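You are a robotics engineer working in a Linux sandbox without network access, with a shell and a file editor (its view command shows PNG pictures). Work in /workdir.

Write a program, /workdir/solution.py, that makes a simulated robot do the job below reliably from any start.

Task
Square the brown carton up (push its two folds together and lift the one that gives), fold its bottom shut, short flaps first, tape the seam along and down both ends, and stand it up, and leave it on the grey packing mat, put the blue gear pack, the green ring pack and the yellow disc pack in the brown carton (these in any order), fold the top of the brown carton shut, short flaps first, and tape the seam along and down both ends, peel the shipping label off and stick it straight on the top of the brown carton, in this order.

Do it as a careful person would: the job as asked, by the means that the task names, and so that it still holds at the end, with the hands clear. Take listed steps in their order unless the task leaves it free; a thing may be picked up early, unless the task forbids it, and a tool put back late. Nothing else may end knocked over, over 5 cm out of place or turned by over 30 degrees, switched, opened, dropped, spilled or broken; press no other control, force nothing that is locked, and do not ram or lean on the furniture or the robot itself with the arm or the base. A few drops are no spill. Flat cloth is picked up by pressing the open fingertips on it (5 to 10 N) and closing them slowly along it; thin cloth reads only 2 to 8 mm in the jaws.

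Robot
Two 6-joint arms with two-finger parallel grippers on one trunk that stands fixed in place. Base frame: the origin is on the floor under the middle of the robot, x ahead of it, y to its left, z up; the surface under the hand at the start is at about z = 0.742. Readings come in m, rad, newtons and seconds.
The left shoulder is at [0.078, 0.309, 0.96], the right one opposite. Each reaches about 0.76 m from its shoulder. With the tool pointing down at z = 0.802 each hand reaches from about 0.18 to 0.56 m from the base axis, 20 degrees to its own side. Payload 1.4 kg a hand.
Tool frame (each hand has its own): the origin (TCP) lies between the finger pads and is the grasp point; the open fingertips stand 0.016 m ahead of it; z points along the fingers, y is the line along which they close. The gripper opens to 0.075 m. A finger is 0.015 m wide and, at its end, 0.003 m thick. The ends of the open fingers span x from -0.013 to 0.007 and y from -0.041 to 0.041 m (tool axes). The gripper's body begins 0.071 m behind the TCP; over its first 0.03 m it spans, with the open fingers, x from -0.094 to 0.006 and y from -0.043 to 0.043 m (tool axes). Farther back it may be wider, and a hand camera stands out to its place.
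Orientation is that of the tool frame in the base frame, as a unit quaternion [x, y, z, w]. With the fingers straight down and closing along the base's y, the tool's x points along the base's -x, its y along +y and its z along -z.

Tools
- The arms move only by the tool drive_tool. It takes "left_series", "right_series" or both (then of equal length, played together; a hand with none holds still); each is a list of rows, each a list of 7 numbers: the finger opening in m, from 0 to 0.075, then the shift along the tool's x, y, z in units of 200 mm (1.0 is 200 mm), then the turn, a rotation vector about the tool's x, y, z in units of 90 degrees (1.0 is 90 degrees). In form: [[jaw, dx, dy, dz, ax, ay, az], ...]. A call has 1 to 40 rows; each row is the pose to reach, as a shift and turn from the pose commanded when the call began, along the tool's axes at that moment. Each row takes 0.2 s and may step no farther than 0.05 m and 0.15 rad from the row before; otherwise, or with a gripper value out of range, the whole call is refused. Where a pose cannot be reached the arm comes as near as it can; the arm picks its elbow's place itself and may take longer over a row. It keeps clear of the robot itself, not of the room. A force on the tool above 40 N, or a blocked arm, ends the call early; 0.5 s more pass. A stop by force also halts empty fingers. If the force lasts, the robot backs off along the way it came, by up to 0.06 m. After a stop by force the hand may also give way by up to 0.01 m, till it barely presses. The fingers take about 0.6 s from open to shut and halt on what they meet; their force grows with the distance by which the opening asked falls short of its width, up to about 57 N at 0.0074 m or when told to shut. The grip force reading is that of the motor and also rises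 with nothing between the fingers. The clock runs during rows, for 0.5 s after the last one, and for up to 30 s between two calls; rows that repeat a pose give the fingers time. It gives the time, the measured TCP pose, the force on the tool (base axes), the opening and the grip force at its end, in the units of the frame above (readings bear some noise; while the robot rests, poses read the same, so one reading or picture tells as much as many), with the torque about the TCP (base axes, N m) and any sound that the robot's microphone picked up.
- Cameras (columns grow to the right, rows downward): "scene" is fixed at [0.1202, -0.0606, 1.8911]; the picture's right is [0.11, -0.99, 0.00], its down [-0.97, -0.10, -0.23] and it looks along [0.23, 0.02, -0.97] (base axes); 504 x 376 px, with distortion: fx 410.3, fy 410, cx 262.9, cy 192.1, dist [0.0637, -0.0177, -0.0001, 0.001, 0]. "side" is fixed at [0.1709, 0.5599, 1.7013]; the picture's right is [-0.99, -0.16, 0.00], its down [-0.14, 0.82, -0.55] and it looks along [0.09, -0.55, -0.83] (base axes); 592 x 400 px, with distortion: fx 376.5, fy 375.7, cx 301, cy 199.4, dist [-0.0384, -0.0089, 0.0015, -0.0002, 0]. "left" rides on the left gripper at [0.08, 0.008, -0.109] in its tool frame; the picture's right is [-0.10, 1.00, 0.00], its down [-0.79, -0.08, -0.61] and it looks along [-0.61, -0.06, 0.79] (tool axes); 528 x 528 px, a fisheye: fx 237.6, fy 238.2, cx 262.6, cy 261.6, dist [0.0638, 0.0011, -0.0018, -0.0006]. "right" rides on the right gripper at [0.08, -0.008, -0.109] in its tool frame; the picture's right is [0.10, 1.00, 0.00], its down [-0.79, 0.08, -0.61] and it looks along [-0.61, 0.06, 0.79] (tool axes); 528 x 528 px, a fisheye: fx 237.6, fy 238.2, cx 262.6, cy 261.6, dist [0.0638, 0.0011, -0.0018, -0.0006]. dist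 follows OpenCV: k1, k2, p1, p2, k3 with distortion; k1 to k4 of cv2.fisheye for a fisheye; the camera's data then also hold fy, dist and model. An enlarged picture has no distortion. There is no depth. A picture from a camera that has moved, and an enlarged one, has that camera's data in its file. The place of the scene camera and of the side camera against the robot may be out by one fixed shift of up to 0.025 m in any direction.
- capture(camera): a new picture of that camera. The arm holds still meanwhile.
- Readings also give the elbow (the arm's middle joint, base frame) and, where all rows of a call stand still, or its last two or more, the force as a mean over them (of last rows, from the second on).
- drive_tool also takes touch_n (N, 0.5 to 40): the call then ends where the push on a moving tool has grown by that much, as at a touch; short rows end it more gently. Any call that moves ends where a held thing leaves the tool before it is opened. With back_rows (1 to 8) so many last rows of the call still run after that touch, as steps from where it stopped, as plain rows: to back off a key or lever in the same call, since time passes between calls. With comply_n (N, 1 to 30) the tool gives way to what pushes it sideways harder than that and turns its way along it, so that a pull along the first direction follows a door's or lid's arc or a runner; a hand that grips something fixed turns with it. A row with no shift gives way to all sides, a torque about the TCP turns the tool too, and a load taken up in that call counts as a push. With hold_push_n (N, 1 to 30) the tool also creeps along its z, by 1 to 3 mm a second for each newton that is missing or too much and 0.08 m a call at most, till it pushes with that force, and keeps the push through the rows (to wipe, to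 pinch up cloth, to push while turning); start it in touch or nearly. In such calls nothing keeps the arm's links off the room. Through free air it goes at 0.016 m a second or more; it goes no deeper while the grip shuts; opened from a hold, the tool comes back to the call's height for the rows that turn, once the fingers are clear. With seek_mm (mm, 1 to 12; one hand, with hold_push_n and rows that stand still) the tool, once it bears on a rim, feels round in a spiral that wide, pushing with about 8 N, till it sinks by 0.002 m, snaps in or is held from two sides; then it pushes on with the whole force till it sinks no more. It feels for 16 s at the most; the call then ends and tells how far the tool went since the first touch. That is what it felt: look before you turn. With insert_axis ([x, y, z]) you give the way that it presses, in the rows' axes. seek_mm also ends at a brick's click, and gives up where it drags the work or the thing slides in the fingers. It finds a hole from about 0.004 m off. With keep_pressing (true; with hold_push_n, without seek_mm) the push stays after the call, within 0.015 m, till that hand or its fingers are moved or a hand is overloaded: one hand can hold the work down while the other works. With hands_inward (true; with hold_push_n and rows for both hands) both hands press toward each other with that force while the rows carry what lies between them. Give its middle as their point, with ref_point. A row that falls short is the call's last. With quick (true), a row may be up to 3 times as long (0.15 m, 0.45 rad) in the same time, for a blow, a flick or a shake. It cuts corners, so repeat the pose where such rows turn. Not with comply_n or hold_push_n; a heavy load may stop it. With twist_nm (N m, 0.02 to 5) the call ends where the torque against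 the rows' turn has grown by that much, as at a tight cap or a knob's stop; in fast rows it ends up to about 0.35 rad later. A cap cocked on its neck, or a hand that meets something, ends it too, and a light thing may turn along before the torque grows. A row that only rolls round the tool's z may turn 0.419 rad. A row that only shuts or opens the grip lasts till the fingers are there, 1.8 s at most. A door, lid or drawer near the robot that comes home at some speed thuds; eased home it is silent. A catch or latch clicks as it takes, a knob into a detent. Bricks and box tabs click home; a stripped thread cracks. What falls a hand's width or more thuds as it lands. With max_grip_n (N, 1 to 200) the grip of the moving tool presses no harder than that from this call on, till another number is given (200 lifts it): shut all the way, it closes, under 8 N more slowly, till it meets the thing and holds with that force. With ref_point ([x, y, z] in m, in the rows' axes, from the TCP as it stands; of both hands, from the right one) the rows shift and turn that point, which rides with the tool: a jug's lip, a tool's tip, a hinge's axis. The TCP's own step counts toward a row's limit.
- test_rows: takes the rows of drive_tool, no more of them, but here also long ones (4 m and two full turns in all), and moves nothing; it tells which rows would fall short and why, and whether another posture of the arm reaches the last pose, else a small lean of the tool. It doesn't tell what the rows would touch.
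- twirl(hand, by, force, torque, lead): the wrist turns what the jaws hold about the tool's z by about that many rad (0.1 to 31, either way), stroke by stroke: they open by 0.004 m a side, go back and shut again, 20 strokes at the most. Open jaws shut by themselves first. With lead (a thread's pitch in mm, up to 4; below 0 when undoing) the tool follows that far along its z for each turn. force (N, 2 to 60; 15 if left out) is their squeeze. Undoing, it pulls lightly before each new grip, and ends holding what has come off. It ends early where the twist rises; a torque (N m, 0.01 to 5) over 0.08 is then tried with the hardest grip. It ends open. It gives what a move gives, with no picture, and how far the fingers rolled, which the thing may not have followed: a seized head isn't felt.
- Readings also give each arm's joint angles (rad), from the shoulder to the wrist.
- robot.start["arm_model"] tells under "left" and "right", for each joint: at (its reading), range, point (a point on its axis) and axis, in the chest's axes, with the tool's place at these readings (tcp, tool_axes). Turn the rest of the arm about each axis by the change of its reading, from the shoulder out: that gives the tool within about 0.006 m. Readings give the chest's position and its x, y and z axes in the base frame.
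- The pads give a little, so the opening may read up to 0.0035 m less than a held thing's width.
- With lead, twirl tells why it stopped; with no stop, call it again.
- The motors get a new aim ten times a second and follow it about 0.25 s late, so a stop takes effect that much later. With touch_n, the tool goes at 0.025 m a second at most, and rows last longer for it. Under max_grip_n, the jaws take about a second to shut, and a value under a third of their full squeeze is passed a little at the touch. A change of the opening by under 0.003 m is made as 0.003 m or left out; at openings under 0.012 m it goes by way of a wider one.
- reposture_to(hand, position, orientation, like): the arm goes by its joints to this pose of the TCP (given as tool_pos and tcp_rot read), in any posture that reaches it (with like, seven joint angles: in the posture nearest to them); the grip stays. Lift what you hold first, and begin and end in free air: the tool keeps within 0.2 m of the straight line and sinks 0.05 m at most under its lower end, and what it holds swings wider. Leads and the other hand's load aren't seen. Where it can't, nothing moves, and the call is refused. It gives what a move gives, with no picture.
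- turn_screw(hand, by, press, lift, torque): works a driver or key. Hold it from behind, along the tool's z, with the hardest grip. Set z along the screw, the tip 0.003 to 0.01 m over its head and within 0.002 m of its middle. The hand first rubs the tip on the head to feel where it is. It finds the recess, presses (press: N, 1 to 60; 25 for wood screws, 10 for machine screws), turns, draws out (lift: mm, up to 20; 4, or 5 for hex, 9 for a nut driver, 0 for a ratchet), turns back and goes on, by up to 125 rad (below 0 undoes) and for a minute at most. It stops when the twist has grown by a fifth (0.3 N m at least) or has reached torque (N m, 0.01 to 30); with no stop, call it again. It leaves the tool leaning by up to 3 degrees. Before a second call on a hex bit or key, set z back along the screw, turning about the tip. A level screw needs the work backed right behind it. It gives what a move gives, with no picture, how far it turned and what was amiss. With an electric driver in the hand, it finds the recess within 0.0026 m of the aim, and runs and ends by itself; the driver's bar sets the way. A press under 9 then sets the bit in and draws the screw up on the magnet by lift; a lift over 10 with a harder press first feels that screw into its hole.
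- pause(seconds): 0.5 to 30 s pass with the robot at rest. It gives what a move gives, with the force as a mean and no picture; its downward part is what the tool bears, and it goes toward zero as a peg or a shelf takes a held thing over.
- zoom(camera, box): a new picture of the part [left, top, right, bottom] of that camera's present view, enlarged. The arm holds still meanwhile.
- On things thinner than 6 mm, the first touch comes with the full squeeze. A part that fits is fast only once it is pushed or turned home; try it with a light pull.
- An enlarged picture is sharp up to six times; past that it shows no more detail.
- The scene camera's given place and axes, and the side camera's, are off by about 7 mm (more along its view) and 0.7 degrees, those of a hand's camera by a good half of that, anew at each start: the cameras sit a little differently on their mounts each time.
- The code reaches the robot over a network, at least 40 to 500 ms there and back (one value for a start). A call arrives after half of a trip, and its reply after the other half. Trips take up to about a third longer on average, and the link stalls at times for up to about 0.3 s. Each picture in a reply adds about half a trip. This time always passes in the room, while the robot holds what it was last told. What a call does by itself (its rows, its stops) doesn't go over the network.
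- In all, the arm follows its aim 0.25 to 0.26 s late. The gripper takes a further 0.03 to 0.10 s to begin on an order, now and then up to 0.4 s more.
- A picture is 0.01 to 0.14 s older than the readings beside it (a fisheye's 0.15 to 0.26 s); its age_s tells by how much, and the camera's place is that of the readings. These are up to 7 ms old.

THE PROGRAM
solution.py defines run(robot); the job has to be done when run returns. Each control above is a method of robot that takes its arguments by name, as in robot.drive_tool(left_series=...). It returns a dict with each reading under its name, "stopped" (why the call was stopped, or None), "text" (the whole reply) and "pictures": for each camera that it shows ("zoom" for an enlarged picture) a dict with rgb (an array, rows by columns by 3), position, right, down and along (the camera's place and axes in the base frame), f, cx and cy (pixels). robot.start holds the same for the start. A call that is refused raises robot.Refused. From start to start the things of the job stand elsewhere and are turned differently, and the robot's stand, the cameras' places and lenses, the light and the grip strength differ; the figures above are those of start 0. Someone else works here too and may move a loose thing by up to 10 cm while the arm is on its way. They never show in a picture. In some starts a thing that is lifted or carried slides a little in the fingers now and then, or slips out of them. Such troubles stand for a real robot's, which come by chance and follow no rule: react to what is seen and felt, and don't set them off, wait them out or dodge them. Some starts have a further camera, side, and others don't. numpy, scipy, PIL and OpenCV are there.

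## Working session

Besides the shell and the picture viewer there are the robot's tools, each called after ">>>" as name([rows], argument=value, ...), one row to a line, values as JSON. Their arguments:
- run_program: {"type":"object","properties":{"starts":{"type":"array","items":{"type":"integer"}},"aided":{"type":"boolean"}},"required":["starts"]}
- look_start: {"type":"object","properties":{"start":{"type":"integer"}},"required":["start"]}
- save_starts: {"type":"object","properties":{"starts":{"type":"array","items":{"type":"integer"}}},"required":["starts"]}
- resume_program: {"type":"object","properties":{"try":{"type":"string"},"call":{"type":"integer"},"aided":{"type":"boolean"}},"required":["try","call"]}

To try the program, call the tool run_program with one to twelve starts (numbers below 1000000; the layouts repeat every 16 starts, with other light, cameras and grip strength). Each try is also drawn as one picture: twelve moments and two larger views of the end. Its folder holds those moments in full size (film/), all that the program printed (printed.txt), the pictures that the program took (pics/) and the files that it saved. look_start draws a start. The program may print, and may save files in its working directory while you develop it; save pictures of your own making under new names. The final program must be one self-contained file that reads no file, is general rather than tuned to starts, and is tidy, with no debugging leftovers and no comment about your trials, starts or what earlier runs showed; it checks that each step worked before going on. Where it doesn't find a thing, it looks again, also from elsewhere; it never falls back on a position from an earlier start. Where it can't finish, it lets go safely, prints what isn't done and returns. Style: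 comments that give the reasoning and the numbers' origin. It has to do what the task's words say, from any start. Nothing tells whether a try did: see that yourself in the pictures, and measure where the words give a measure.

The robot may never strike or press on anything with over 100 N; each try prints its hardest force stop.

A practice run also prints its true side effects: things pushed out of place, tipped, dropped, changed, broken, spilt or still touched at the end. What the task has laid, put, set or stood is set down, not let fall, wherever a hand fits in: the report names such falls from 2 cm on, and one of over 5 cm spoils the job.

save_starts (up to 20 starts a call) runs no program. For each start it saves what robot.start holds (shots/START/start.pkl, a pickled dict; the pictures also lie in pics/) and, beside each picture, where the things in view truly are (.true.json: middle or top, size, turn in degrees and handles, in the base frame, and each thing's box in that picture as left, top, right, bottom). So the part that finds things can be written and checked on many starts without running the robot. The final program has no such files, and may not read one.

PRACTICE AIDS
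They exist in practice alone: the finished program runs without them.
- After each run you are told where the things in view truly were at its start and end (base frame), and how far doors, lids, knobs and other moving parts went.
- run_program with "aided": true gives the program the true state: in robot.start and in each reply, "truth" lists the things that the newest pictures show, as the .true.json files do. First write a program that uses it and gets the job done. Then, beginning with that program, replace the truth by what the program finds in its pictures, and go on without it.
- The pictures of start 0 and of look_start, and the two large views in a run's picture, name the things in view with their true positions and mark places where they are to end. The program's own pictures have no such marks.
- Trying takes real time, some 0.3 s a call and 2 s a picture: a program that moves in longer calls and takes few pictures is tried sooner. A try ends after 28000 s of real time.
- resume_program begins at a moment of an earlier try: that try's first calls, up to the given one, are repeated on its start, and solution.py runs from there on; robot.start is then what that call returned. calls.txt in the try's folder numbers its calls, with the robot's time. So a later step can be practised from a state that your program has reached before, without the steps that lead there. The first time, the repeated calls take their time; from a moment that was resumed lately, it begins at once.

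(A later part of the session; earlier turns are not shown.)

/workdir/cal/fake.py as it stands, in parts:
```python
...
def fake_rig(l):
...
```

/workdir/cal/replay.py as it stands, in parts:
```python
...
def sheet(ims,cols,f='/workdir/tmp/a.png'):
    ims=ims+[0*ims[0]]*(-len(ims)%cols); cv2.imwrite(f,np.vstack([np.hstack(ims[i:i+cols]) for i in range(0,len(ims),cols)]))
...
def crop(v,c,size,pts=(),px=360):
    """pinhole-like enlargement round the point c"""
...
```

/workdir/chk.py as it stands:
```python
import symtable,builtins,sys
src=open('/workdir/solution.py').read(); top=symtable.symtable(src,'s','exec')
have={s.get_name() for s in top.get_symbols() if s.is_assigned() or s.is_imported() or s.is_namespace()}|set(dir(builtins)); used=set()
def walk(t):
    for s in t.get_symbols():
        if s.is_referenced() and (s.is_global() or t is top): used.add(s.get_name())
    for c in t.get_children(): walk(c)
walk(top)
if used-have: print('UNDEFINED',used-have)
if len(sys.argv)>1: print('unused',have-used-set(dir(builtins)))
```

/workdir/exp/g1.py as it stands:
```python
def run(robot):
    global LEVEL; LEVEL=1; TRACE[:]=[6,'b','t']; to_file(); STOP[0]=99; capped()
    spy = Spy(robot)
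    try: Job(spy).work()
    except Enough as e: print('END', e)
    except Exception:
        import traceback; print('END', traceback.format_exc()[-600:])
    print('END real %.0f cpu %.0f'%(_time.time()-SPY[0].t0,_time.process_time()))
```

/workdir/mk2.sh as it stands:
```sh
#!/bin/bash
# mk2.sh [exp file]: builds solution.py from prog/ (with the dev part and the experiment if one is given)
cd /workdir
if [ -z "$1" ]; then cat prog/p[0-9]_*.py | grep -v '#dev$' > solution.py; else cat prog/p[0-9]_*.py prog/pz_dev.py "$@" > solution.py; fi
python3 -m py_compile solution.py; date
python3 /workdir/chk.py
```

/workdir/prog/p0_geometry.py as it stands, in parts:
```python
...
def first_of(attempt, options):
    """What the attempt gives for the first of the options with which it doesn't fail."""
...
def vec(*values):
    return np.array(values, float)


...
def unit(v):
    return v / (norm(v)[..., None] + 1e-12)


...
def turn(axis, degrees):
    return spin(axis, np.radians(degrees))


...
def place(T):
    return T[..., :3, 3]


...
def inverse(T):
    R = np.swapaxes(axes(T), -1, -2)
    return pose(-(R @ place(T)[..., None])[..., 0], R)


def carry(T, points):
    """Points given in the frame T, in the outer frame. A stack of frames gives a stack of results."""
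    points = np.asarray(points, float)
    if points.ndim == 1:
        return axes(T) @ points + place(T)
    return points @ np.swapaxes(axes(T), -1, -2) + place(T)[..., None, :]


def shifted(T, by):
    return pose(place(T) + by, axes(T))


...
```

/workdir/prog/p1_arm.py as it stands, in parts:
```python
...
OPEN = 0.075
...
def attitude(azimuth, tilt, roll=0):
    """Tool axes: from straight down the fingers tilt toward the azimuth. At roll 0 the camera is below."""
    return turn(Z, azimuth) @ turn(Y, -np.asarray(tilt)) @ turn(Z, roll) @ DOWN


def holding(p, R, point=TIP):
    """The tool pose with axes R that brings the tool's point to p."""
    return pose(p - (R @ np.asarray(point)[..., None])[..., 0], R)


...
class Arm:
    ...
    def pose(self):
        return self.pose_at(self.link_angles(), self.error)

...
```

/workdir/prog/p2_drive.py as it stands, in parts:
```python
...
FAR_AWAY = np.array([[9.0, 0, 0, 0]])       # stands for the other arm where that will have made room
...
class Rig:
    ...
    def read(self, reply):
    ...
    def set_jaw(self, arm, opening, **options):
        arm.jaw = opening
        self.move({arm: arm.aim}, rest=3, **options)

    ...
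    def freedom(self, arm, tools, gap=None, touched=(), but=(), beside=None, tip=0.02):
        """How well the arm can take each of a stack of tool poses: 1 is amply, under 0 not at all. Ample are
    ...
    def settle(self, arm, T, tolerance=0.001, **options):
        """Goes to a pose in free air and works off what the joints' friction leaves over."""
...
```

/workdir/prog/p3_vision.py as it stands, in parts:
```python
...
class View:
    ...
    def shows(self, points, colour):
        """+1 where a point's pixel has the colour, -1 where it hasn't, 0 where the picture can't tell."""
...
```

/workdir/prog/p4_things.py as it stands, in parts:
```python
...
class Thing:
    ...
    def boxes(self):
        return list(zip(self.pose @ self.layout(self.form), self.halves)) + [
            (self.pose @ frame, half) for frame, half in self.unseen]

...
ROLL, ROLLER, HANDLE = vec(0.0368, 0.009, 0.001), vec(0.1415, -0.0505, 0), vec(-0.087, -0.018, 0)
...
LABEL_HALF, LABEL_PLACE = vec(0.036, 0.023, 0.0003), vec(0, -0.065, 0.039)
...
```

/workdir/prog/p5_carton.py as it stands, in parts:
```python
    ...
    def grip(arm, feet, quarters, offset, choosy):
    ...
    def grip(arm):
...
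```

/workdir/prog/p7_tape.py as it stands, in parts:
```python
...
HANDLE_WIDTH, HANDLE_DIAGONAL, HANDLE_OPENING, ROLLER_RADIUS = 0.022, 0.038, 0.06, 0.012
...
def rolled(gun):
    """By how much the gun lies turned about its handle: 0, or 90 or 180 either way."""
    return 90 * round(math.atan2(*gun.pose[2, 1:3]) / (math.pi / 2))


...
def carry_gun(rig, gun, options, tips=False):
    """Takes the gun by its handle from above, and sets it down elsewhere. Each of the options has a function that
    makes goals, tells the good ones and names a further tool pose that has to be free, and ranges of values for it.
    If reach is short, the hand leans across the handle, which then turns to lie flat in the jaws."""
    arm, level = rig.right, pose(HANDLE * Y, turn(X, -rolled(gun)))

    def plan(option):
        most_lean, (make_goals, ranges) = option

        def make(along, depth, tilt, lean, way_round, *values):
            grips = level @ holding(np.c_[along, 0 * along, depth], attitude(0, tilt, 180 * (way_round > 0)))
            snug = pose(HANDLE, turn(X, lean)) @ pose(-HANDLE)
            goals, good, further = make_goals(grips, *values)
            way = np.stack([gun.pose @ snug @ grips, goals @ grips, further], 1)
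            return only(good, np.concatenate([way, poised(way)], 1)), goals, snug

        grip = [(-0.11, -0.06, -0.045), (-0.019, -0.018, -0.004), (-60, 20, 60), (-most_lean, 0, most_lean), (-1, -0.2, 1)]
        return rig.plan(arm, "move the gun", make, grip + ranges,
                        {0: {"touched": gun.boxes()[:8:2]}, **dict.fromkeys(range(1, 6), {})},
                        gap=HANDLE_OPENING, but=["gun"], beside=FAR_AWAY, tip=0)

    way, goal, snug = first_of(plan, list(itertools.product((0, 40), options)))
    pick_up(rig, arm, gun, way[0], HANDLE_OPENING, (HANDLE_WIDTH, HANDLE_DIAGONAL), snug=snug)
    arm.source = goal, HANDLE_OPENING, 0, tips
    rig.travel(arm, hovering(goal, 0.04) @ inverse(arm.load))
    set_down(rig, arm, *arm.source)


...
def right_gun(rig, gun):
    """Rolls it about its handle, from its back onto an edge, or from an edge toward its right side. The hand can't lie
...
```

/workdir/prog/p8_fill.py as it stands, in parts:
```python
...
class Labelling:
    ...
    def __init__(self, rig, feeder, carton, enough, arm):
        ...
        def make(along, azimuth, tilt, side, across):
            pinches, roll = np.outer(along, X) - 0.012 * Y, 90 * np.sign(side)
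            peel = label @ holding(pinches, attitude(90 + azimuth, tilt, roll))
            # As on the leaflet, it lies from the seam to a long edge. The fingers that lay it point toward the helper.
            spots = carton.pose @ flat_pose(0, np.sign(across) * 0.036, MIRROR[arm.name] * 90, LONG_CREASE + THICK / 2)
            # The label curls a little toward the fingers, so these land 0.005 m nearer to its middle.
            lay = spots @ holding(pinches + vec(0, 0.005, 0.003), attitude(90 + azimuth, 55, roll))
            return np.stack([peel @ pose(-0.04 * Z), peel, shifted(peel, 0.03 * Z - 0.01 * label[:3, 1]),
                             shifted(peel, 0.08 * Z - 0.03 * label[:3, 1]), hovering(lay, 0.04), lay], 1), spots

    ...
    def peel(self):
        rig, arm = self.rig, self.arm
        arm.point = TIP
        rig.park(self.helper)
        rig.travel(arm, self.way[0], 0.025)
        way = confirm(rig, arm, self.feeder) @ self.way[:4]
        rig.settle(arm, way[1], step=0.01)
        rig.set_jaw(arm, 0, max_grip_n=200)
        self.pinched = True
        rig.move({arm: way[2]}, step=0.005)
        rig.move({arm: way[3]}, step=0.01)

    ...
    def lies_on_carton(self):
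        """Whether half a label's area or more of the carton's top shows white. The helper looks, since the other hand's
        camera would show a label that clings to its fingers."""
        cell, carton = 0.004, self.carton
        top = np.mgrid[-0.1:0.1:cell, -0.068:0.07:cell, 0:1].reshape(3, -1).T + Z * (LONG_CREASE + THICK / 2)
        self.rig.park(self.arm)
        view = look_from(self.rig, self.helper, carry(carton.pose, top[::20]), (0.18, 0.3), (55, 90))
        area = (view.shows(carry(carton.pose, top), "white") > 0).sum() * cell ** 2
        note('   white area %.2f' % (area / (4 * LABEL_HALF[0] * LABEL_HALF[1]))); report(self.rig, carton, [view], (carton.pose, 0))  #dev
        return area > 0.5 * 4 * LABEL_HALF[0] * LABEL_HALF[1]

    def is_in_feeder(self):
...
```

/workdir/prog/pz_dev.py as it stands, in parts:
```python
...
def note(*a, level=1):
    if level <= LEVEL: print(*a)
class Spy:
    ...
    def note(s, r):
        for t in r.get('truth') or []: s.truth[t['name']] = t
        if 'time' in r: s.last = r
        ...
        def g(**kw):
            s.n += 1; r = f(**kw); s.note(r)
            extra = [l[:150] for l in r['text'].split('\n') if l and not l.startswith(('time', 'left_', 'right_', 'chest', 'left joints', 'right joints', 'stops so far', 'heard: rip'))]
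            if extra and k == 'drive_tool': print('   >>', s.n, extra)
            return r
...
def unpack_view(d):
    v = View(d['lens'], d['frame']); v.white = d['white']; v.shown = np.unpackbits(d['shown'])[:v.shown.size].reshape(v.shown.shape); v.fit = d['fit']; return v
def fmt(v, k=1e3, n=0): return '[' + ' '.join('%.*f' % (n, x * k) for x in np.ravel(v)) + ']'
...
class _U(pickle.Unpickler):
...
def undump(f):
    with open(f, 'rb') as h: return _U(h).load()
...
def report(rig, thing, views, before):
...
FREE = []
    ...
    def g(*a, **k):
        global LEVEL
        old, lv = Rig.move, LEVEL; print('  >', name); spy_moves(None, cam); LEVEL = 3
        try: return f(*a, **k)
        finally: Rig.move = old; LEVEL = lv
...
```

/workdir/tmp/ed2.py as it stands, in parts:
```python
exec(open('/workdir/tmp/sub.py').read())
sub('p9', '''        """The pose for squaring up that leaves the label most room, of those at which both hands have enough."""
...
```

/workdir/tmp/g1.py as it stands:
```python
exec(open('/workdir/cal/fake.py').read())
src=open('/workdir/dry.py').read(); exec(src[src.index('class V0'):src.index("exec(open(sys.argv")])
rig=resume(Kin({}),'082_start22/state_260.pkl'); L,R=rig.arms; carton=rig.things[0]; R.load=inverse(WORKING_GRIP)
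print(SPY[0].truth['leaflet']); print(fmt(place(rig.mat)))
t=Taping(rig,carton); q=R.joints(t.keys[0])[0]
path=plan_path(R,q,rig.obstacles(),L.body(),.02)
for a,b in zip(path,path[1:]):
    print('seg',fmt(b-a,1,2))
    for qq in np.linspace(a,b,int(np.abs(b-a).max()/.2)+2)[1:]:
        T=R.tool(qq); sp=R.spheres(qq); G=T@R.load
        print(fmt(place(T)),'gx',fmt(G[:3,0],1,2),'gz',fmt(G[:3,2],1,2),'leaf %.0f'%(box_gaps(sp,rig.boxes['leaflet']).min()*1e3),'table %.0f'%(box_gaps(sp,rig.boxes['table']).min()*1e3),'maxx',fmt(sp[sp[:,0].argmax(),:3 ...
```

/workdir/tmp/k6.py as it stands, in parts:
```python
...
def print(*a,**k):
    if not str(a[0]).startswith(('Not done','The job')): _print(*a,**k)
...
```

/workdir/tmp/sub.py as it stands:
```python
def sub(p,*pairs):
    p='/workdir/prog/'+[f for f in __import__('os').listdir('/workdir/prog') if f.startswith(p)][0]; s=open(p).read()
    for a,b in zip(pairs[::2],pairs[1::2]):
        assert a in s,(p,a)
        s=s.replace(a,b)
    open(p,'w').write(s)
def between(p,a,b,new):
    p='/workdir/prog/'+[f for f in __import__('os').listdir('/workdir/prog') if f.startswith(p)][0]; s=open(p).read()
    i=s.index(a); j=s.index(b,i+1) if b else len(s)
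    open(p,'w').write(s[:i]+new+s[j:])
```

```bash
cd /workdir; cp -r prog prog_bak_113; cat > tmp/e1.py <<'E'
exec(open('/workdir/tmp/sub.py').read())
sub('p8', '''        rig.settle(arm, way[1], step=0.01)
        rig.set_jaw(arm, 0, max_grip_n=200)
''', '''        # The last bit is level, so that the lower finger gets under the label without pushing it off the feeder.
        rig.settle(arm, shifted(way[1], -0.018 * unit(way[1, :3, 2] * (1, 1, 0))), step=0.01)
        rig.settle(arm, way[1], step=0.006)
        rig.set_jaw(arm, 0, max_grip_n=200)
''',
'''            peel = label @ holding(pinches, attitude(90 + azimuth, tilt, roll))
''','''            peel = label @ holding(pinches - 0.002 * Z, attitude(90 + azimuth, tilt, roll))      # its free end sags
''')
E
python3 tmp/e1.py; grep -n "white area" runs/113_start*/log.txt | cut -c1-80; cat > tmp/r1.py <<'E'
exec(open('/workdir/cal/replay.py').read())
d=undump('/workdir/runs/113_start124/look_369.pkl'); g0=d['thing']
s=undump('/workdir/runs/113_start124/state_218.pkl'); print(s.keys() if isinstance(s,dict) else s)
E
python3 tmp/r1.py; sed -n '/^def mark/,/^def [a-l]/p' prog/pz_dev.py | cut -c1-200 | head -30; head -c 2500 tmp/k6.py
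```

```text
runs/113_start112/log.txt:430:   white area 1.05
runs/113_start114/log.txt:307:   white area 1.04
runs/113_start116/log.txt:353:   white area 0.99
runs/113_start117/log.txt:337:   white area 1.06
runs/113_start118/log.txt:311:   white area 0.00
runs/113_start118/log.txt:320:   white area 0.00
runs/113_start118/log.txt:329:   white area 0.00
runs/113_start118/log.txt:338:   white area 0.46
runs/113_start118/log.txt:347:   white area 0.00
runs/113_start118/log.txt:356:   white area 0.64
runs/113_start119/log.txt:343:   white area 1.03
runs/113_start120/log.txt:413:   white area 1.09
runs/113_start122/log.txt:327:   white area 1.09
runs/113_start125/log.txt:308:   white area 1.04
runs/113_start126/log.txt:320:   white area 1.09
runs/113_start127/log.txt:370:   white area 1.47
(<__main__.Job object at 0x7f0415519400>, {'brown carton': {'name': 'brown carton', 'centre': [0.359, -0.17, 0.868], 'size': [0.22, 0.101, 0.004], 'yaw': -82.0, 'tilt': 90, 'foot_top_z': [0.818, 0.919]}, 'grey packing mat': {'name': 'grey packing mat', 'top': [0.485, -0.25, 0.742], 'size': [0.42, 0.31], 'yaw': -90.0}, 'blue gear pack': {'name': 'blue gear pack', 'centre': [0.542, 0.076, 0.754], 'size': [0.092, 0.048, 0.028], 'yaw': -101.0, 'tilt': 0, 'foot_top_z': [0.74, 0.768]}, 'brown carton inside': {'name': 'brown carton inside', 'top': [0.435, -0.16, 0.913], 'size': [0.208, 0.138], 'yaw': -82.0}, 'green ring pack': {'name': 'green ring pack', 'centre': [0.307, 0.083, 0.755], 'size': [0.094, 0.048, 0.03], 'yaw': 90.0, 'tilt': 0, 'foot_top_z': [0.74, 0.77]}, 'yellow disc pack': {'name': 'yellow disc pack', 'centre': [0.438, 0.191, 0.754], 'size': [0.05, 0.05, 0.028], 'yaw': 176.0, 'tilt': 0, 'foot_top_z': [0.74, 0.768]}, 'shipping label': {'name': 'shipping label', 'centre': [0.657, -0.007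, 0.815], 'size': [0.072, 0.046, 0.0], 'yaw': -94.0, 'tilt': 0, 'foot_top_z': [0.815, 0.816]}, 'brown carton left bottom flap': {'name': 'brown carton left bottom flap', 'centre': [0.423, -0.09, 0.914], 'handles': [[0.45, -0.117, 0.912]], 'moves': 'turns', 'axis': [1.0, 0.1, 0.0], 'pivot': [0.42, -0.052, 0.915], 'now': 92.6, 'shut_open': [90.0, 0.0]}, 'brown carton front bottom flap': {'name': 'brown carton front bottom flap', 'centre': [0.383, -0.167, 0.948], 'handles': [[0.397, -0.129, 0.971]], 'moves': 'turns', 'axis': [-0.14, 0.99, 0.0], 'pivot': [0.359, -0.17, 0.919], 'now': 40.2, 'shut_open': [90.0, 0.0]}, 'brown carton left wall': {'name': 'brown carton left wall', 'centre': [0.42, -0.052, 0.868], 'moves': 'turns', 'axis': [0.0, 0.0, 1.0], 'pivot': [0.494, -0.046, 0.868], 'now': 87.6, 'shut_open': [90.0, 0.0]}, 'brown carton back bottom flap': {'name': 'brown carton back bottom flap', 'centre': [0.487, -0.158, 0.948], 'handles': [[0.473, -0.196, 0.971]], 'moves': 'turns', 'axis': [0.14, -0.99, 0.0], 'pivot': [0.512, -0.155, 0.919], 'now': 40.2, 'shut_open': [90.0, 0.0]}, 'brown carton right bottom flap': {'name': 'brown carton right bottom flap', 'centre': [0.447, -0.235, 0.913], 'handles': [[0.42, -0.208, 0.912]], 'moves': 'turns', 'axis': [-1.0, -0.1, 0.0], 'pivot': [0.451, -0.273, 0.915], 'now': 92.7, 'shut_open': [90.0, 0.0]}, 'brown carton back wall': {'name': 'brown carton back wall', 'centre': [0.512, -0.155, 0.868], 'moves': 'turns', 'axis': [0.0, 0.0, 1.0], 'pivot': [0.525, -0.264, 0.868], 'now': 92.4, 'shut_open': [90.0, 0.0]}, 'brown carton left top flap': {'name': 'brown carton left top flap', 'centre': [0.42, -0.052, 0.784], 'handles': [[0.42, -0.052, 0.754]], 'moves': 'turns', 'axis': [-1.0, -0.1, 0.0], 'pivot': [0.42, -0.052, 0.822], 'now': 0.0, 'shut_open':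 [90.0, 0.0]}, 'brown carton front top flap': {'name': 'brown carton front top flap', 'centre': [0.359, -0.17, 0.78], 'handles': [[0.359, -0.17, 0.75]], 'moves': 'turns', 'axis': [0.14, -0.99, 0.0], 'pivot': [0.359, -0.17, 0.818], 'now': 0.5, 'shut_open': [90.0, 0.0]}, 'brown carton right wall': {'name': 'brown carton right wall', 'centre': [0.451, -0.273, 0.868], 'moves': 'turns', 'axis': [0.0, 0.0, 1.0], 'pivot': [0.376, -0.279, 0.868], 'now': 87.6, 'shut_open': [90.0, 0.0]}, 'brown carton back top flap': {'name': 'brown carton back top flap', 'centre': [0.511, -0.155, 0.78], 'handles': [[0.51, -0.155, 0.75]], 'moves': 'turns', 'axis': [-0.14, 0.99, 0.0], 'pivot': [0.512, -0.155, 0.818], 'now': 1.5, 'shut_open': [90.0, 0.0]}, 'red tape gun': {'name': 'red tape gun', 'centre': [0.469, -0.591, 0.769], 'size': [0.307, 0.125, 0.058], 'yaw': 10.0, 'tilt': 0, 'foot_top_z': [0.74, 0.798], 'handles': [[0.38, -0.624, 0.769]]}, 'brown carton right top flap': {'name': 'brown carton right top flap', 'centre': [0.451, -0.273, 0.784], 'handles': [[0.451, -0.273, 0.754]], 'moves': 'turns', 'axis': [1.0, 0.1, 0.0], 'pivot': [0.451, -0.273, 0.822], 'now': -0.0, 'shut_open': [90.0, 0.0]}, 'label feeder': {'name': 'label feeder', 'centre': [0.717, -0.011, 0.777], 'size': [0.12, 0.118, 0.075], 'yaw': -94.0, 'tilt': 0, 'foot_top_z': [0.74, 0.815]}})
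def mark(job, name):
    s = SPY[0]; note('== %s at call %d, t %.0f, real %.0f' % (name, s.n, s.last['time'], _time.time() - s.t0)); sys.stdout.flush()
    if not getattr(s, 'fake', 0): dump((job, s.truth), 'state_%d.pkl' % s.n)
def resume(robot, f):
    s = Spy(robot, int(f.split('_')[-1][:-4])); job, t = undump('/workdir/runs/' + f); s.truth = {**t, **s.truth}; upgrade(job); return job
def to_model(rig): return rig.mat @ pose(-vec(*SPY[0].truth['grey packing mat']['top']))
def angles():
# whole job from a given step on the fake: k6.py LEVEL first last layouts
exec(open('/workdir/cal/fake.py').read()); LEVEL=int(sys.argv[1]); first,last=int(sys.argv[2]),int(sys.argv[3])
def mark(job,name): 
    if LEVEL>=0: o.append('%d:'%job.count+fmt([f for f,n in FREE],1,2)); FREE.clear()
_ach=Job.achieve
def achieve(self,what,step,rounds):
    for _ in range(rounds):
        try:
            self.empty_hands()
            if step(): return True
        except Mishap as e: o.append(str(e)); return False
Job.achieve=achieve
_print=print
def print(*a,**k):
    if not str(a[0]).startswith(('Not done','The job')): _print(*a,**k)
import os
for l in (map(int,sys.argv[4:]) if sys.argv[4:] else range(16)):
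    t0=time.time(); FREE.clear(); o=[]; rig=fake_rig(l); job=Job(rig.robot); job.rig=rig; job.carton,job.gun,job.feeder,b,g,y=rig.things; job.packs=[g,b,y]; job.gun_home=job.gun.pose; c=job.carton
    def put(g): c.lay(*place(g)[:2],heading(g[:3,0]),True)
    job.count=1; job.achieve('room',job.make_room,6); mark(job,'')
    if first>4: c.form[0]=87; put(job.goal('bottom up'))
    if first>8: c.form[1:5]=41,102,41,102
    if first>9: c.form[1:5]=90,102,90,102
    if first>11: c.form[5:]=c.form[1:5]; c.form[1:5]=0; put(job.goal('upright'))
    if first>14:
        for p,at in zip(job.packs,((0,.048,.027),(0,-.008,.027),(0,-.008,.056))): p.pose=c.foot@pose(at); job.packed[p]=pose(at)
    if first>18: c.form[1:5]=41,90,41,90
    if first>19: c.form[1:5]=90
    job.count=first; STOP[0]=last+1; job.work()
    print(l,fmt(place(c.pose)),*o,'%.0fs'%(time.time()-t0),flush=True)
```

```bash
cd /workdir; cat > tmp/e2.py <<'E'
exec(open('/workdir/tmp/sub.py').read())
sub('p8', '''            peel = label @ holding(pinches - 0.002 * Z, attitude(90 + azimuth, tilt, roll))      # its free end sags
''','''            peel = label @ holding(pinches - 0.002 * Z, attitude(90 + azimuth, tilt, roll))      # better low than high
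''',
'''        """Whether half a label's area or more of the carton's top shows white. The helper looks, since the other hand's
        camera would show a label that clings to its fingers."""
''','''        """Whether half a label's area or more of the carton's top shows white, and some of that beside the tape, whose
        glare is white too. The helper looks, since the other hand's camera would show a label on its fingers."""
''',
'''        area = (view.shows(carry(carton.pose, top), "white") > 0).sum() * cell ** 2
        note('   white area %.2f' % (area / (4 * LABEL_HALF[0] * LABEL_HALF[1]))); report(self.rig, carton, [view], (carton.pose, 0))  #dev
        return area > 0.5 * 4 * LABEL_HALF[0] * LABEL_HALF[1]
''','''        shares = (view.shows(carry(carton.pose, top), "white") > 0) * cell ** 2 / (4 * LABEL_HALF[0] * LABEL_HALF[1])
        note('   white area %.2f %.2f' % (shares.sum(), shares[np.abs(top[:, 1]) > 0.028].sum())); report(self.rig, carton, [view], (carton.pose, 0))  #dev
        return shares.sum() > 0.5 and shares[np.abs(top[:, 1]) > 0.028].sum() > 0.15
''')
E
python3 tmp/e2.py; ./mk2.sh exp/g1.py; cat > tmp/r1.py <<'E'
exec(open('/workdir/cal/fake.py').read())
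import glob
g0=undump('/workdir/runs/113_start124/look_369.pkl')['thing']
rig=fake_rig(12); gun=rig.things[1]
job,_=undump('/workdir/runs/113_start124/state_218.pkl')
rig.things[0].pose,rig.things[0].form=job.carton.pose,job.carton.form; rig.mat=job.rig.mat
class Out(Exception): pass
def pick_up(rig,arm,thing,grip,opening,widths,squeeze=200,snug=None):
    print('grip',fmt(place(inverse(thing.pose)@grip)),'z',fmt((inverse(thing.pose)@grip)[:3,2],1,2),[round(float(rig.freedom(arm,grip[None],g,but=['gun'],beside=FAR_AWAY,tip=0,touched=thing.boxes()[:8:2])[0]),2) for g in (.06,.04,.031)]); raise Out
LEVEL=0
for f in (338,369,408):
    g0=undump('/workdir/runs/113_start124/look_%d.pkl'%f)['thing']; gun.pose,gun.rest=g0.pose,g0.rest
    for k in range(2):
        try: right_gun(rig,gun)
        except Out: print(FREE[-1:])
        except Mishap as e: print(e)
E
python3 tmp/r1.py 2>&1 | tail -20; head -c 300 lib2.py
```

```text
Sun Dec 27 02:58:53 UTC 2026
grip [-34 -21 0] z [-0.74 0.67 -0.00] [0.26, 0.26, 0.26]
[(np.float64(0.2600721817113806), 'r.move the gun')]
grip [-33 -10 -0] z [-0.77 0.64 -0.00] [0.12, -0.23, -0.23]
[(np.float64(0.11973731452828637), 'r.move the gun')]
grip [-33 -13 -0] z [-0.73 0.68 -0.00] [0.14, 0.14, 0.14]
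[(np.float64(0.1373582686848793), 'r.move the gun')]
grip [-33 -22 0] z [-0.75 0.66 -0.00] [0.29, 0.29, 0.29]
[(np.float64(0.28305854777584977), 'r.move the gun')]
grip [-33 -24 -0] z [-0.75 0.66 -0.00] [0.37, 0.37, 0.37]
[(np.float64(0.34031357550837765), 'r.move the gun')]
grip [-33 -15 0] z [-0.73 0.69 -0.00] [0.2, 0.2, 0.2]
[(np.float64(0.19628889888395082), 'r.move the gun')]
import glob as _g, os as _o
_o.environ['OMP_NUM_THREADS']='1'; _o.environ['OPENBLAS_NUM_THREADS']='1'
for _f in sorted(_g.glob('/workdir/prog/p[0-9z]_*.py')): exec(compile(open(_f).read(),_f,'exec'))
MATS=[(.385,-.25),(.435,-.3),(.385,-.3),(.485,-.2),(.585,-.25),(.535,-.35),(.385,-.25),(.585,-.3),(.
```

```bash
cd /workdir; grep -n "^ROLL" prog/p4_things.py; grep -n " gun " runs/113_start124/log.txt | grep saw | head -5 | cut -c1-80; cat > tmp/q7.py <<'E'
exec(open('/workdir/cal/replay.py').read())
ims=[]
for f in sys.argv[1:]:
    d=undump('/workdir/runs/%s.pkl'%f); v=unpack_view(d['views'][-1]); g=d['thing']
    if g.name!='gun': print(f,g.name); continue
    P=carry(g.pose,np.mgrid[-.1:.101:.02,-.08:.041:.02,-.027:-.026].reshape(3,-1).T)
    ims.append(crop(v,carry(g.pose,vec(0,0,0)),.3,[(P,(255,0,0)),(carry(g.pose,np.array([[0,0,-.027]])),(0,0,255))],px=500))
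sheet(ims,3)
E
python3 tmp/q7.py 113_start124/look_{27,221,336}
```

```text
142:ROLL, ROLLER, HANDLE = vec(0.0368, 0.009, 0.001), vec(0.1415, -0.0505, 0), vec(-0.087, -0.018, 0)
4:  saw 29 gun 0.86 [470 -593 770] yaw 10.2 [] moved [1 -1 0] [0.0 -0.0 0.2]
81:  saw 221 gun 0.85 [471 -592 769] yaw 10.1 [] moved [1 1 -0] [0.1 0.1 -0.2]
82:  saw 223 gun 0.64 [469 -591 770] yaw 10.5 [] moved [-2 1 1] [0.0 0.2 0.4]
83:  saw 230 gun 0.69 [-59 18 25] yaw 179.7 [] moved [0 -1 -1] [-0.1 0.3 -0.1]
84:  saw 240 gun 0.86 [386 -571 770] yaw 46.6 [] moved [0 2 1] [-0.0 -0.3 -0.2]Traceback (most recent call last):
  File "/workdir/tmp/q7.py", line 4, in <module>
    d=undump('/workdir/runs/%s.pkl'%f); v=unpack_view(d['views'][-1]); g=d['thing']
                                                      ~~~~~~~~~~^^^^
IndexError: list index out of range
```

View /workdir/tmp/a.png

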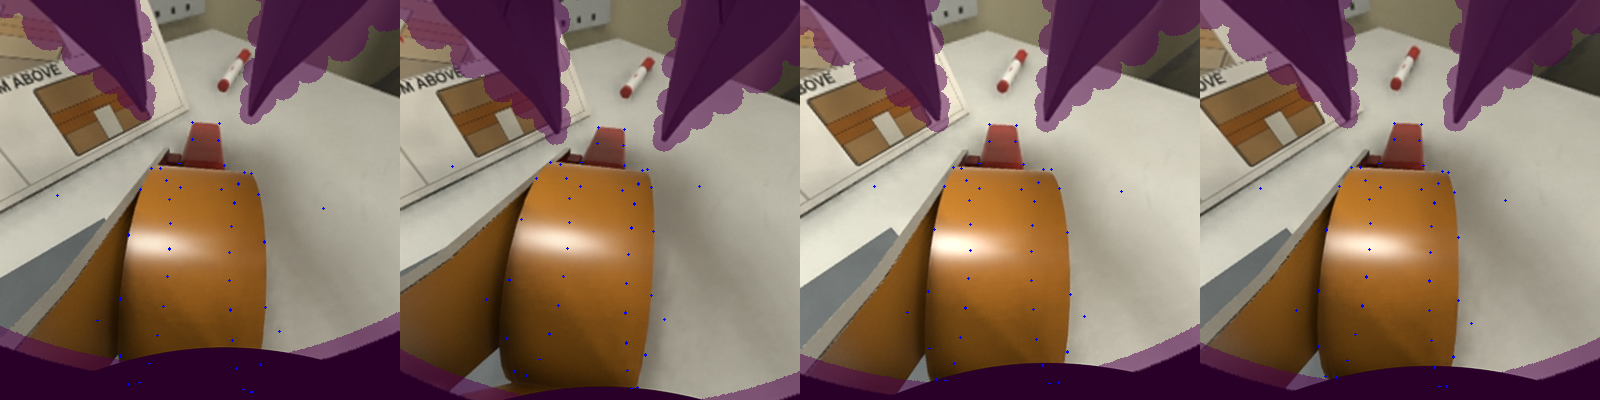

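```bash
cd /workdir; python3 tmp/q7.py 113_start124/look_{29,240,336}
```

```text
(no output)
```

View /workdir/tmp/a.png

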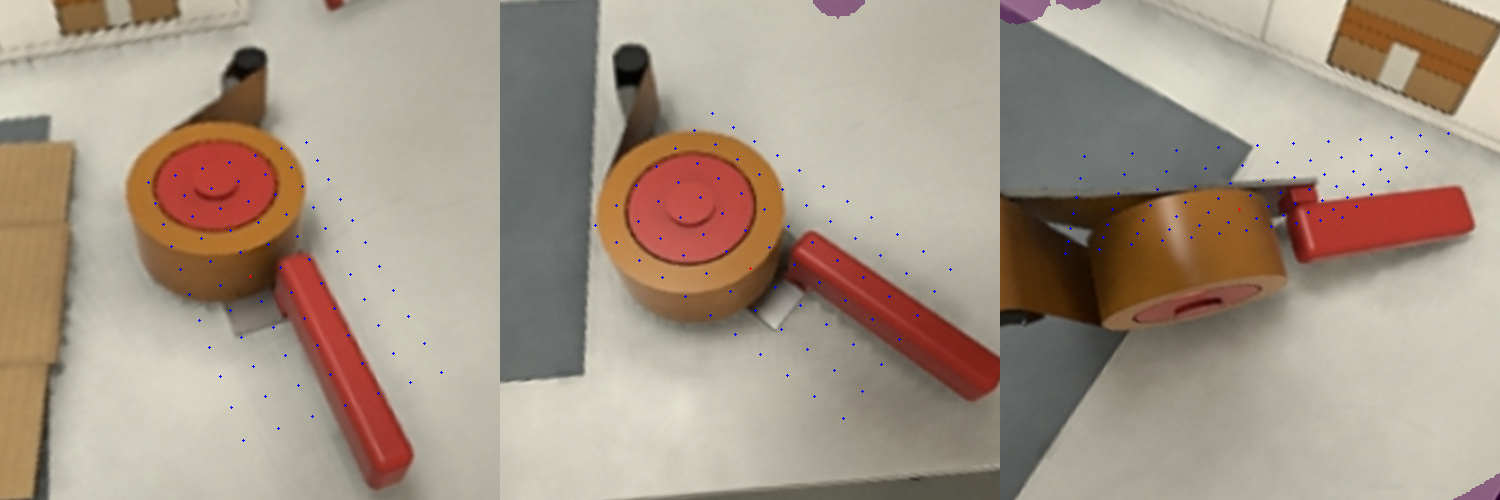

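```bash
cd /workdir; cat > tmp/e3.py <<'E'
exec(open('/workdir/tmp/sub.py').read())
sub('p7', '''    arm, level = rig.right, pose(HANDLE * Y, turn(X, -rolled(gun)))
''','''    arm, level = rig.right, pose(HANDLE * Y, turn(X, -rolled(gun)))
    # The side plate lies on the table as a rule. Otherwise it could come between the jaws.
    plate = [(gun.pose @ pose(-0.03 * Z), vec(0.039, 0.028, 0.015))] * bool(rolled(gun))
''',
'''                        {0: {"touched": gun.boxes()[:8:2]}, **dict''','''                        {0: {"touched": gun.boxes()[:8:2] + plate}, **dict''')
E
python3 tmp/e3.py; python3 tmp/r1.py 2>&1 | tail -20
```

```text
grip [-36 -23 4] z [-0.60 0.62 -0.51] [0.58, 0.58, 0.58]
[(np.float64(0.5766813936684616), 'r.move the gun')]
grip [-38 -25 6] z [-0.60 0.62 -0.50] [0.61, 0.61, 0.61]
[(np.float64(0.6068005774600579), 'r.move the gun')]
grip [-42 -24 4] z [-0.61 0.64 -0.46] [0.35, 0.35, 0.35]
[(np.float64(0.3545363125037894), 'r.move the gun')]
the right hand has no room to move the gun
grip [-44 -24 5] z [-0.55 0.64 -0.54] [0.58, 0.58, 0.58]
[(np.float64(0.583010645919756), 'r.move the gun')]
grip [-42 -22 3] z [-0.54 0.64 -0.54] [0.54, 0.54, 0.54]
[(np.float64(0.5396495149780649), 'r.move the gun')]
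```

```bash
cd /workdir; cat > tmp/e4.py <<'E'
exec(open('/workdir/tmp/sub.py').read())
sub('p7', '''    # The side plate lies on the table as a rule. Otherwise it could come between the jaws.
    plate = [(gun.pose @ pose(-0.03 * Z), vec(0.039, 0.028, 0.015))] * bool(rolled(gun))
''','''    # The side plate lies on the table as a rule. On edge it may come between the jaws, which then read 0.045 m.
    plate = [(gun.pose @ pose(-0.022 * Z), vec(0.039, 0.028, 0.007))] * bool(rolled(gun))
    opening, widest = (OPEN, 0.045) if rolled(gun) % 180 else (HANDLE_OPENING, HANDLE_DIAGONAL)
''',
'''                        gap=HANDLE_OPENING, but=["gun"], beside=FAR_AWAY, tip=0)

    way, goal, snug = first_of(plan, list(itertools.product((0, 40), options)))
    pick_up(rig, arm, gun, way[0], HANDLE_OPENING, (HANDLE_WIDTH, HANDLE_DIAGONAL), snug=snug)
    arm.source = goal, HANDLE_OPENING, 0, tips
''','''                        gap=opening, but=["gun"], beside=FAR_AWAY, tip=0)

    way, goal, snug = first_of(plan, list(itertools.product((0, 40), options)))
    pick_up(rig, arm, gun, way[0], opening, (HANDLE_WIDTH, widest), snug=snug)
    arm.source = goal, opening, 0, tips
''')
E
python3 tmp/e4.py; sed -i 's/(.06,.04,.031)/(.075,)/' tmp/r1.py; python3 tmp/r1.py 2>&1 | tail -20; sed -n '/^def set_down/,/^def put_back/p' prog/p4_things.py
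```

```text
grip [-34 -21 0] z [-0.74 0.67 -0.00] [0.26]
[(np.float64(0.2600721817113806), 'r.move the gun')]
grip [-33 -10 -0] z [-0.77 0.64 -0.00] [0.12]
[(np.float64(0.11973731452828637), 'r.move the gun')]
grip [-33 -11 0] z [-0.72 0.69 -0.00] [0.11]
[(np.float64(0.10669647195634141), 'r.move the gun')]
grip [-33 -22 0] z [-0.75 0.66 -0.00] [0.29]
[(np.float64(0.28305854777584977), 'r.move the gun')]
grip [-33 -23 -0] z [-0.76 0.65 -0.00] [0.29]
[(np.float64(0.2880462251517821), 'r.move the gun')]
grip [-33 -10 0] z [-0.76 0.64 -0.00] [0.12]
[(np.float64(0.12469419618578795), 'r.move the gun')]
def set_down(rig, arm, goal, opening, above=0, tips=False):
    """Lowers the load from just over its goal till it rests there (or is so much above), and draws the hand up. If
    it then `tips` over, the fingers are drawn out from under it first, and its pose is no longer known."""
    thing, arm.point = arm.held, place(arm.load)
    T = hovering(goal, above) @ inverse(arm.load)
    rig.settle(arm, hovering(T, 0.012), 0.002, step=0.012)
    rig.move({arm: shifted(arm.aim, -0.013 * Z)}, step=0.004)
    arm.held = None
    rig.things.append(thing)
    # Were the aim left lower than the load lets the hand go, the fingers would hit the table on opening.
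    rig.move({arm: hovering(arm.aim, max(-arm.lag()[2] - 0.003, 0))}, least=2, rest=1)
    thing.pose = flat_pose(*place(arm.pose @ arm.load)[:2], heading((arm.pose @ arm.load)[:3, 0]), place(goal)[2])
    rig.set_jaw(arm, opening)
    if tips:
        rig.move({arm: arm.aim @ pose(-0.04 * Z)}, step=0.01)
        thing.share = 0
    rig.move({arm: poised(arm.aim)}, step=0.015)
    arm.idle = True


def put_back(rig, arm):
```

```bash
cd /workdir; ./mk2.sh; python3 chk.py x; grep -n -i -E "#dev|note\(|watch\(|report\(|mark\(|STOP|truth|pickle|open\(" solution.py | head; wc solution.py; timeout 200 python3 tmp/k6.py 0 20 22 5 2>&1 | tail -3 | cut -c1-300; cp solution.py final_114.py
```

```text
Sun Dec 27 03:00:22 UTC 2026
unused {'run'}
282:        self.in_step = False                    # False after a stop, when the command is only roughly known
505:        """After a stop the robot commands about the pose where the hand stands."""
563:            self.check_stop(reply, rows)
565:    def check_stop(self, reply, arms):
567:        if reply["stopped"]:
569:                if "blocked" in reply["stopped"] and norm(arm.push) > 5:
572:            raise Mishap(f"a move was cut short ({reply['stopped']})")
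769:        # An overexposed channel is in truth brighter than it reads, so a ratio may be larger, too.
1647:    so the walls are led on to their stop at 135. Gives each hand's way and the point of it that touches."""
  2972  20695 163817 solution.py
5 [460 -260 794] 1:[-3.65 0.74] 20:[0.80 0.89] 21:[0.91 1.00] 22:[] 23:[] 4s
```

>>> run_program(starts=[128,130,129,131,137,139,132,133,134,135,140,141], aided=false)

```text
start 128: the program ran to its end; ended at 1723 s after 710 calls; force stops 0; side effects: none; picture: runs/114_start128/film.png
truly, at the start (base frame, m): brown carton middle [0.372, -0.163, 0.744], turned -104.0 degrees; grey packing mat top [0.385, -0.25, 0.742], turned -90.0 degrees; blue gear pack middle [0.348, 0.047, 0.754], turned -89.0 degrees; brown carton inside top [0.328, -0.152, 0.82], turned -104.0 degrees; green ring pack middle [0.223, 0.098, 0.755], turned -176.0 degrees; yellow disc pack middle [0.422, 0.076, 0.754], turned -21.0 degrees; shipping label middle [0.505, 0.128, 0.815], turned -121.0 degrees; brown carton front bottom flap middle [0.285, -0.141, 0.744], turned to 0.0 degrees (shut 90.0, open 0.0); brown carton left bottom flap middle [0.298, -0.108, 0.75], turned to 0.0 degrees (shut 90.0, open 0.0); brown carton left wall middle [0.38, -0.129, 0.75], turned to 2.0 degrees (shut 90.0, open 0.0); brown carton back bottom flap middle [0.249, -0.287, 0.753], turned to 0.0 degrees (shut 90.0, open 0.0); brown carton back wall middle [0.335, -0.309, 0.753], turned to 178.0 degrees (shut 90.0, open 0.0); brown carton right bottom flap middle [0.244, -0.322, 0.746], turned to -0.0 degrees (shut 90.0, open 0.0); brown carton right wall middle [0.326, -0.343, 0.746], turned to 2.0 degrees (shut 90.0, open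 0.0); brown carton left top flap middle [0.463, -0.15, 0.75], turned to 0.0 degrees (shut 90.0, open 0.0); brown carton front top flap middle [0.458, -0.185, 0.744], turned to 0.0 degrees (shut 90.0, open 0.0)
truly, at the end (base frame, m): brown carton middle [0.521, -0.165, 0.794], turned -83.0 degrees; grey packing mat top [0.385, -0.25, 0.742], turned -90.0 degrees; blue gear pack middle [0.44, -0.171, 0.763], turned -84.0 degrees; brown carton inside top [0.445, -0.174, 0.75], turned -83.0 degrees; green ring pack middle [0.495, -0.169, 0.764], turned -83.0 degrees; yellow disc pack middle [0.44, -0.183, 0.791], turned -84.0 degrees; shipping label middle [0.482, -0.179, 0.847], turned -173.0 degrees; red tape gun middle [0.37, -0.594, 0.769], turned 11.0 degrees; brown carton right top flap middle [0.453, -0.25, 0.839], turned to 93.9 degrees (shut 90.0, open 0.0); brown carton right wall middle [0.459, -0.288, 0.794], turned to 87.5 degrees (shut 90.0, open 0.0); brown carton back top flap middle [0.407, -0.185, 0.845], turned to 89.8 degrees (shut 90.0, open 0.0); brown carton back wall middle [0.369, -0.189, 0.794], turned to 92.5 degrees (shut 90.0, open 0.0); brown carton right bottom flap middle [0.452, -0.25, 0.747], turned to 89.7 degrees (shut 90.0, open 0.0); brown carton front top flap middle [0.483, -0.169, 0.845], turned to 90.4 degrees (shut 90.0, open 0.0); brown carton back bottom flap middle [0.407, -0.185, 0.744], turned to 90.0 degrees (shut 90.0, open 0.0); brown carton left top flap middle [0.438, -0.104, 0.838], turned to 94.4 degrees (shut 90.0, open 0.0)
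truly, parts that move: brown carton front bottom flap turns from 90 (shut) to 0 (open) degrees: 0 at the start, -4.4 to 90.3 on the way, 90 at the end; brown carton left bottom flap turns from 90 (shut) to 0 (open) degrees: 0 at the start, 0 to 172 on the way, 89.7 at the end; brown carton left wall turns from 90 (shut) to 0 (open) degrees: 2 at the start, 2 to 94 on the way, 87.5 at the end; brown carton back bottom flap turns from 90 (shut) to 0 (open) degrees: 0 at the start, -15.5 to 90.4 on the way, 90 at the end; brown carton back wall turns from 90 (shut) to 0 (open) degrees: 178 at the start, 45 to 178 on the way, 92.5 at the end; brown carton right bottom flap turns from 90 (shut) to 0 (open) degrees: -0 at the start, -1.4 to 172 on the way, 89.7 at the end; brown carton right wall turns from 90 (shut) to 0 (open) degrees: 2 at the start, 2 to 135 on the way, 87.5 at the end; brown carton left top flap turns from 90 (shut) to 0 (open) degrees: 0 at the start, 0 to 172 on the way, 94.4 at the end
Trouble with the step 'put the green pack in': the green pack is no longer where it was.
The job is done.

start 130: the program ran to its end; ended at 1726 s after 737 calls; force stops 0; side effects: none; picture: runs/114_start130/film.png
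truly, at the start (base frame, m): brown carton middle [0.45, -0.28, 0.744], turned -101.0 degrees; grey packing mat top [0.385, -0.3, 0.742], turned -90.0 degrees; blue gear pack middle [0.442, -0.063, 0.755], turned -12.0 degrees; brown carton inside top [0.406, -0.272, 0.82], turned -101.0 degrees; green ring pack middle [0.429, 0.231, 0.755], turned 88.0 degrees; yellow disc pack middle [0.406, 0.057, 0.754], turned 133.0 degrees; shipping label middle [0.552, -0.006, 0.815], turned -116.0 degrees; brown carton front bottom flap middle [0.363, -0.263, 0.744], turned to 0.0 degrees (shut 90.0, open 0.0); brown carton back bottom flap middle [0.334, -0.41, 0.753], turned to 0.0 degrees (shut 90.0, open 0.0); brown carton left bottom flap middle [0.373, -0.23, 0.75], turned to 0.0 degrees (shut 90.0, open 0.0); brown carton right bottom flap middle [0.331, -0.446, 0.746], turned to -0.0 degrees (shut 90.0, open 0.0); brown carton back wall middle [0.421, -0.427, 0.753], turned to 178.0 degrees (shut 90.0, open 0.0); brown carton left wall middle [0.457, -0.246, 0.75], turned to 2.0 degrees (shut 90.0, open 0.0); brown carton right wall middle [0.415, -0.462, 0.746], turned to 2.0 degrees (shut 90.0, open 0.0); brown carton front top flap middle [0.537, -0.297, 0.744], turned to 0.0 degrees (shut 90.0, open 0.0); brown carton left top flap middle [0.54, -0.262, 0.75], turned to 0.0 degrees (shut 90.0, open 0.0)
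truly, at the end (base frame, m): brown carton middle [0.511, -0.199, 0.794], turned -83.0 degrees; grey packing mat top [0.385, -0.3, 0.742], turned -90.0 degrees; blue gear pack middle [0.425, -0.212, 0.763], turned -84.0 degrees; brown carton inside top [0.435, -0.208, 0.75], turned -83.0 degrees; green ring pack middle [0.483, -0.204, 0.764], turned 96.0 degrees; shipping label middle [0.4, -0.22, 0.847], turned -170.0 degrees; brown carton right top flap middle [0.442, -0.285, 0.839], turned to 93.9 degrees (shut 90.0, open 0.0); red tape gun middle [0.374, -0.645, 0.769], turned 10.0 degrees; brown carton right wall middle [0.448, -0.323, 0.794], turned to 87.4 degrees (shut 90.0, open 0.0); brown carton back top flap middle [0.397, -0.219, 0.845], turned to 90.2 degrees (shut 90.0, open 0.0); brown carton back wall middle [0.359, -0.224, 0.794], turned to 92.6 degrees (shut 90.0, open 0.0); brown carton right bottom flap middle [0.442, -0.285, 0.747], turned to 89.7 degrees (shut 90.0, open 0.0); brown carton front top flap middle [0.473, -0.204, 0.845], turned to 90.3 degrees (shut 90.0, open 0.0); brown carton back bottom flap middle [0.397, -0.219, 0.744], turned to 90.0 degrees (shut 90.0, open 0.0); brown carton left top flap middle [0.428, -0.138, 0.839], turned to 93.8 degrees (shut 90.0, open 0.0); brown carton front bottom flap middle [0.473, -0.204, 0.744], turned to 90.0 degrees (shut 90.0, open 0.0)
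truly, parts that move: brown carton front bottom flap turns from 90 (shut) to 0 (open) degrees: 0 at the start, -5.3 to 90.4 on the way, 90 at the end; brown carton back bottom flap turns from 90 (shut) to 0 (open) degrees: 0 at the start, -16.7 to 90.4 on the way, 90 at the end; brown carton left bottom flap turns from 90 (shut) to 0 (open) degrees: 0 at the start, 0 to 172 on the way, 89.7 at the end; brown carton right bottom flap turns from 90 (shut) to 0 (open) degrees: -0 at the start, -0 to 172 on the way, 89.7 at the end; brown carton back wall turns from 90 (shut) to 0 (open) degrees: 178 at the start, 45 to 178 on the way, 92.6 at the end; brown carton left wall turns from 90 (shut) to 0 (open) degrees: 2 at the start, 2 to 135 on the way, 87.4 at the end; brown carton right wall turns from 90 (shut) to 0 (open) degrees: 2 at the start, 2 to 135 on the way, 87.4 at the end; brown carton front top flap turns from 90 (shut) to 0 (open) degrees: 0 at the start, -16.3 to 90.4 on the way, 90.3 at the end
Trouble with the step 'put the green pack in': the wrist has met a flap.
Trouble with the step 'put the green pack in': the wrist has met a flap.
Trouble with the step 'put the green pack in': the wrist has met a flap.
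The job is done.

start 129: the program ran to its end; ended at 1645 s after 678 calls; force stops 0; side effects: none; picture: runs/114_start129/film.png
truly, at the start (base frame, m): brown carton middle [0.435, -0.225, 0.744], turned -90.0 degrees; grey packing mat top [0.435, -0.3, 0.742], turned -90.0 degrees; blue gear pack middle [0.414, 0.178, 0.754], turned -4.0 degrees; brown carton inside top [0.39, -0.225, 0.82], turned -90.0 degrees; green ring pack middle [0.258, 0.004, 0.755], turned 6.0 degrees; yellow disc pack middle [0.422, 0.077, 0.754], turned 147.0 degrees; shipping label middle [0.531, 0.01, 0.815], turned -90.0 degrees; brown carton left bottom flap middle [0.35, -0.19, 0.75], turned to 0.0 degrees (shut 90.0, open 0.0); brown carton front bottom flap middle [0.346, -0.225, 0.744], turned to 0.0 degrees (shut 90.0, open 0.0); brown carton left wall middle [0.435, -0.19, 0.75], turned to 2.0 degrees (shut 90.0, open 0.0); brown carton back bottom flap middle [0.346, -0.375, 0.753], turned to 0.0 degrees (shut 90.0, open 0.0); brown carton left top flap middle [0.52, -0.19, 0.75], turned to 0.0 degrees (shut 90.0, open 0.0); brown carton back wall middle [0.435, -0.375, 0.753], turned to 178.0 degrees (shut 90.0, open 0.0); brown carton front top flap middle [0.524, -0.225, 0.744], turned to 0.0 degrees (shut 90.0, open 0.0); brown carton right bottom flap middle [0.35, -0.41, 0.746], turned to -0.0 degrees (shut 90.0, open 0.0); brown carton right wall middle [0.435, -0.41, 0.746], turned to 2.0 degrees (shut 90.0, open 0.0)
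truly, at the end (base frame, m): brown carton middle [0.511, -0.199, 0.794], turned -85.0 degrees; grey packing mat top [0.435, -0.3, 0.742], turned -90.0 degrees; blue gear pack middle [0.428, -0.206, 0.763], turned -84.0 degrees; brown carton inside top [0.435, -0.207, 0.75], turned -85.0 degrees; green ring pack middle [0.485, -0.201, 0.764], turned -84.0 degrees; yellow disc pack middle [0.427, -0.214, 0.791], turned -175.0 degrees; shipping label middle [0.402, -0.219, 0.847], turned -179.0 degrees; brown carton right top flap middle [0.441, -0.283, 0.838], turned to 94.8 degrees (shut 90.0, open 0.0); brown carton right wall middle [0.446, -0.321, 0.794], turned to 87.7 degrees (shut 90.0, open 0.0); brown carton back top flap middle [0.397, -0.216, 0.845], turned to 90.1 degrees (shut 90.0, open 0.0); brown carton back wall middle [0.359, -0.22, 0.794], turned to 92.3 degrees (shut 90.0, open 0.0); red tape gun middle [0.422, -0.644, 0.769], turned 10.0 degrees; brown carton right bottom flap middle [0.441, -0.283, 0.747], turned to 89.7 degrees (shut 90.0, open 0.0); brown carton front top flap middle [0.473, -0.203, 0.845], turned to 90.3 degrees (shut 90.0, open 0.0); brown carton back bottom flap middle [0.397, -0.216, 0.744], turned to 90.0 degrees (shut 90.0, open 0.0); brown carton left top flap middle [0.429, -0.136, 0.839], turned to 93.7 degrees (shut 90.0, open 0.0)
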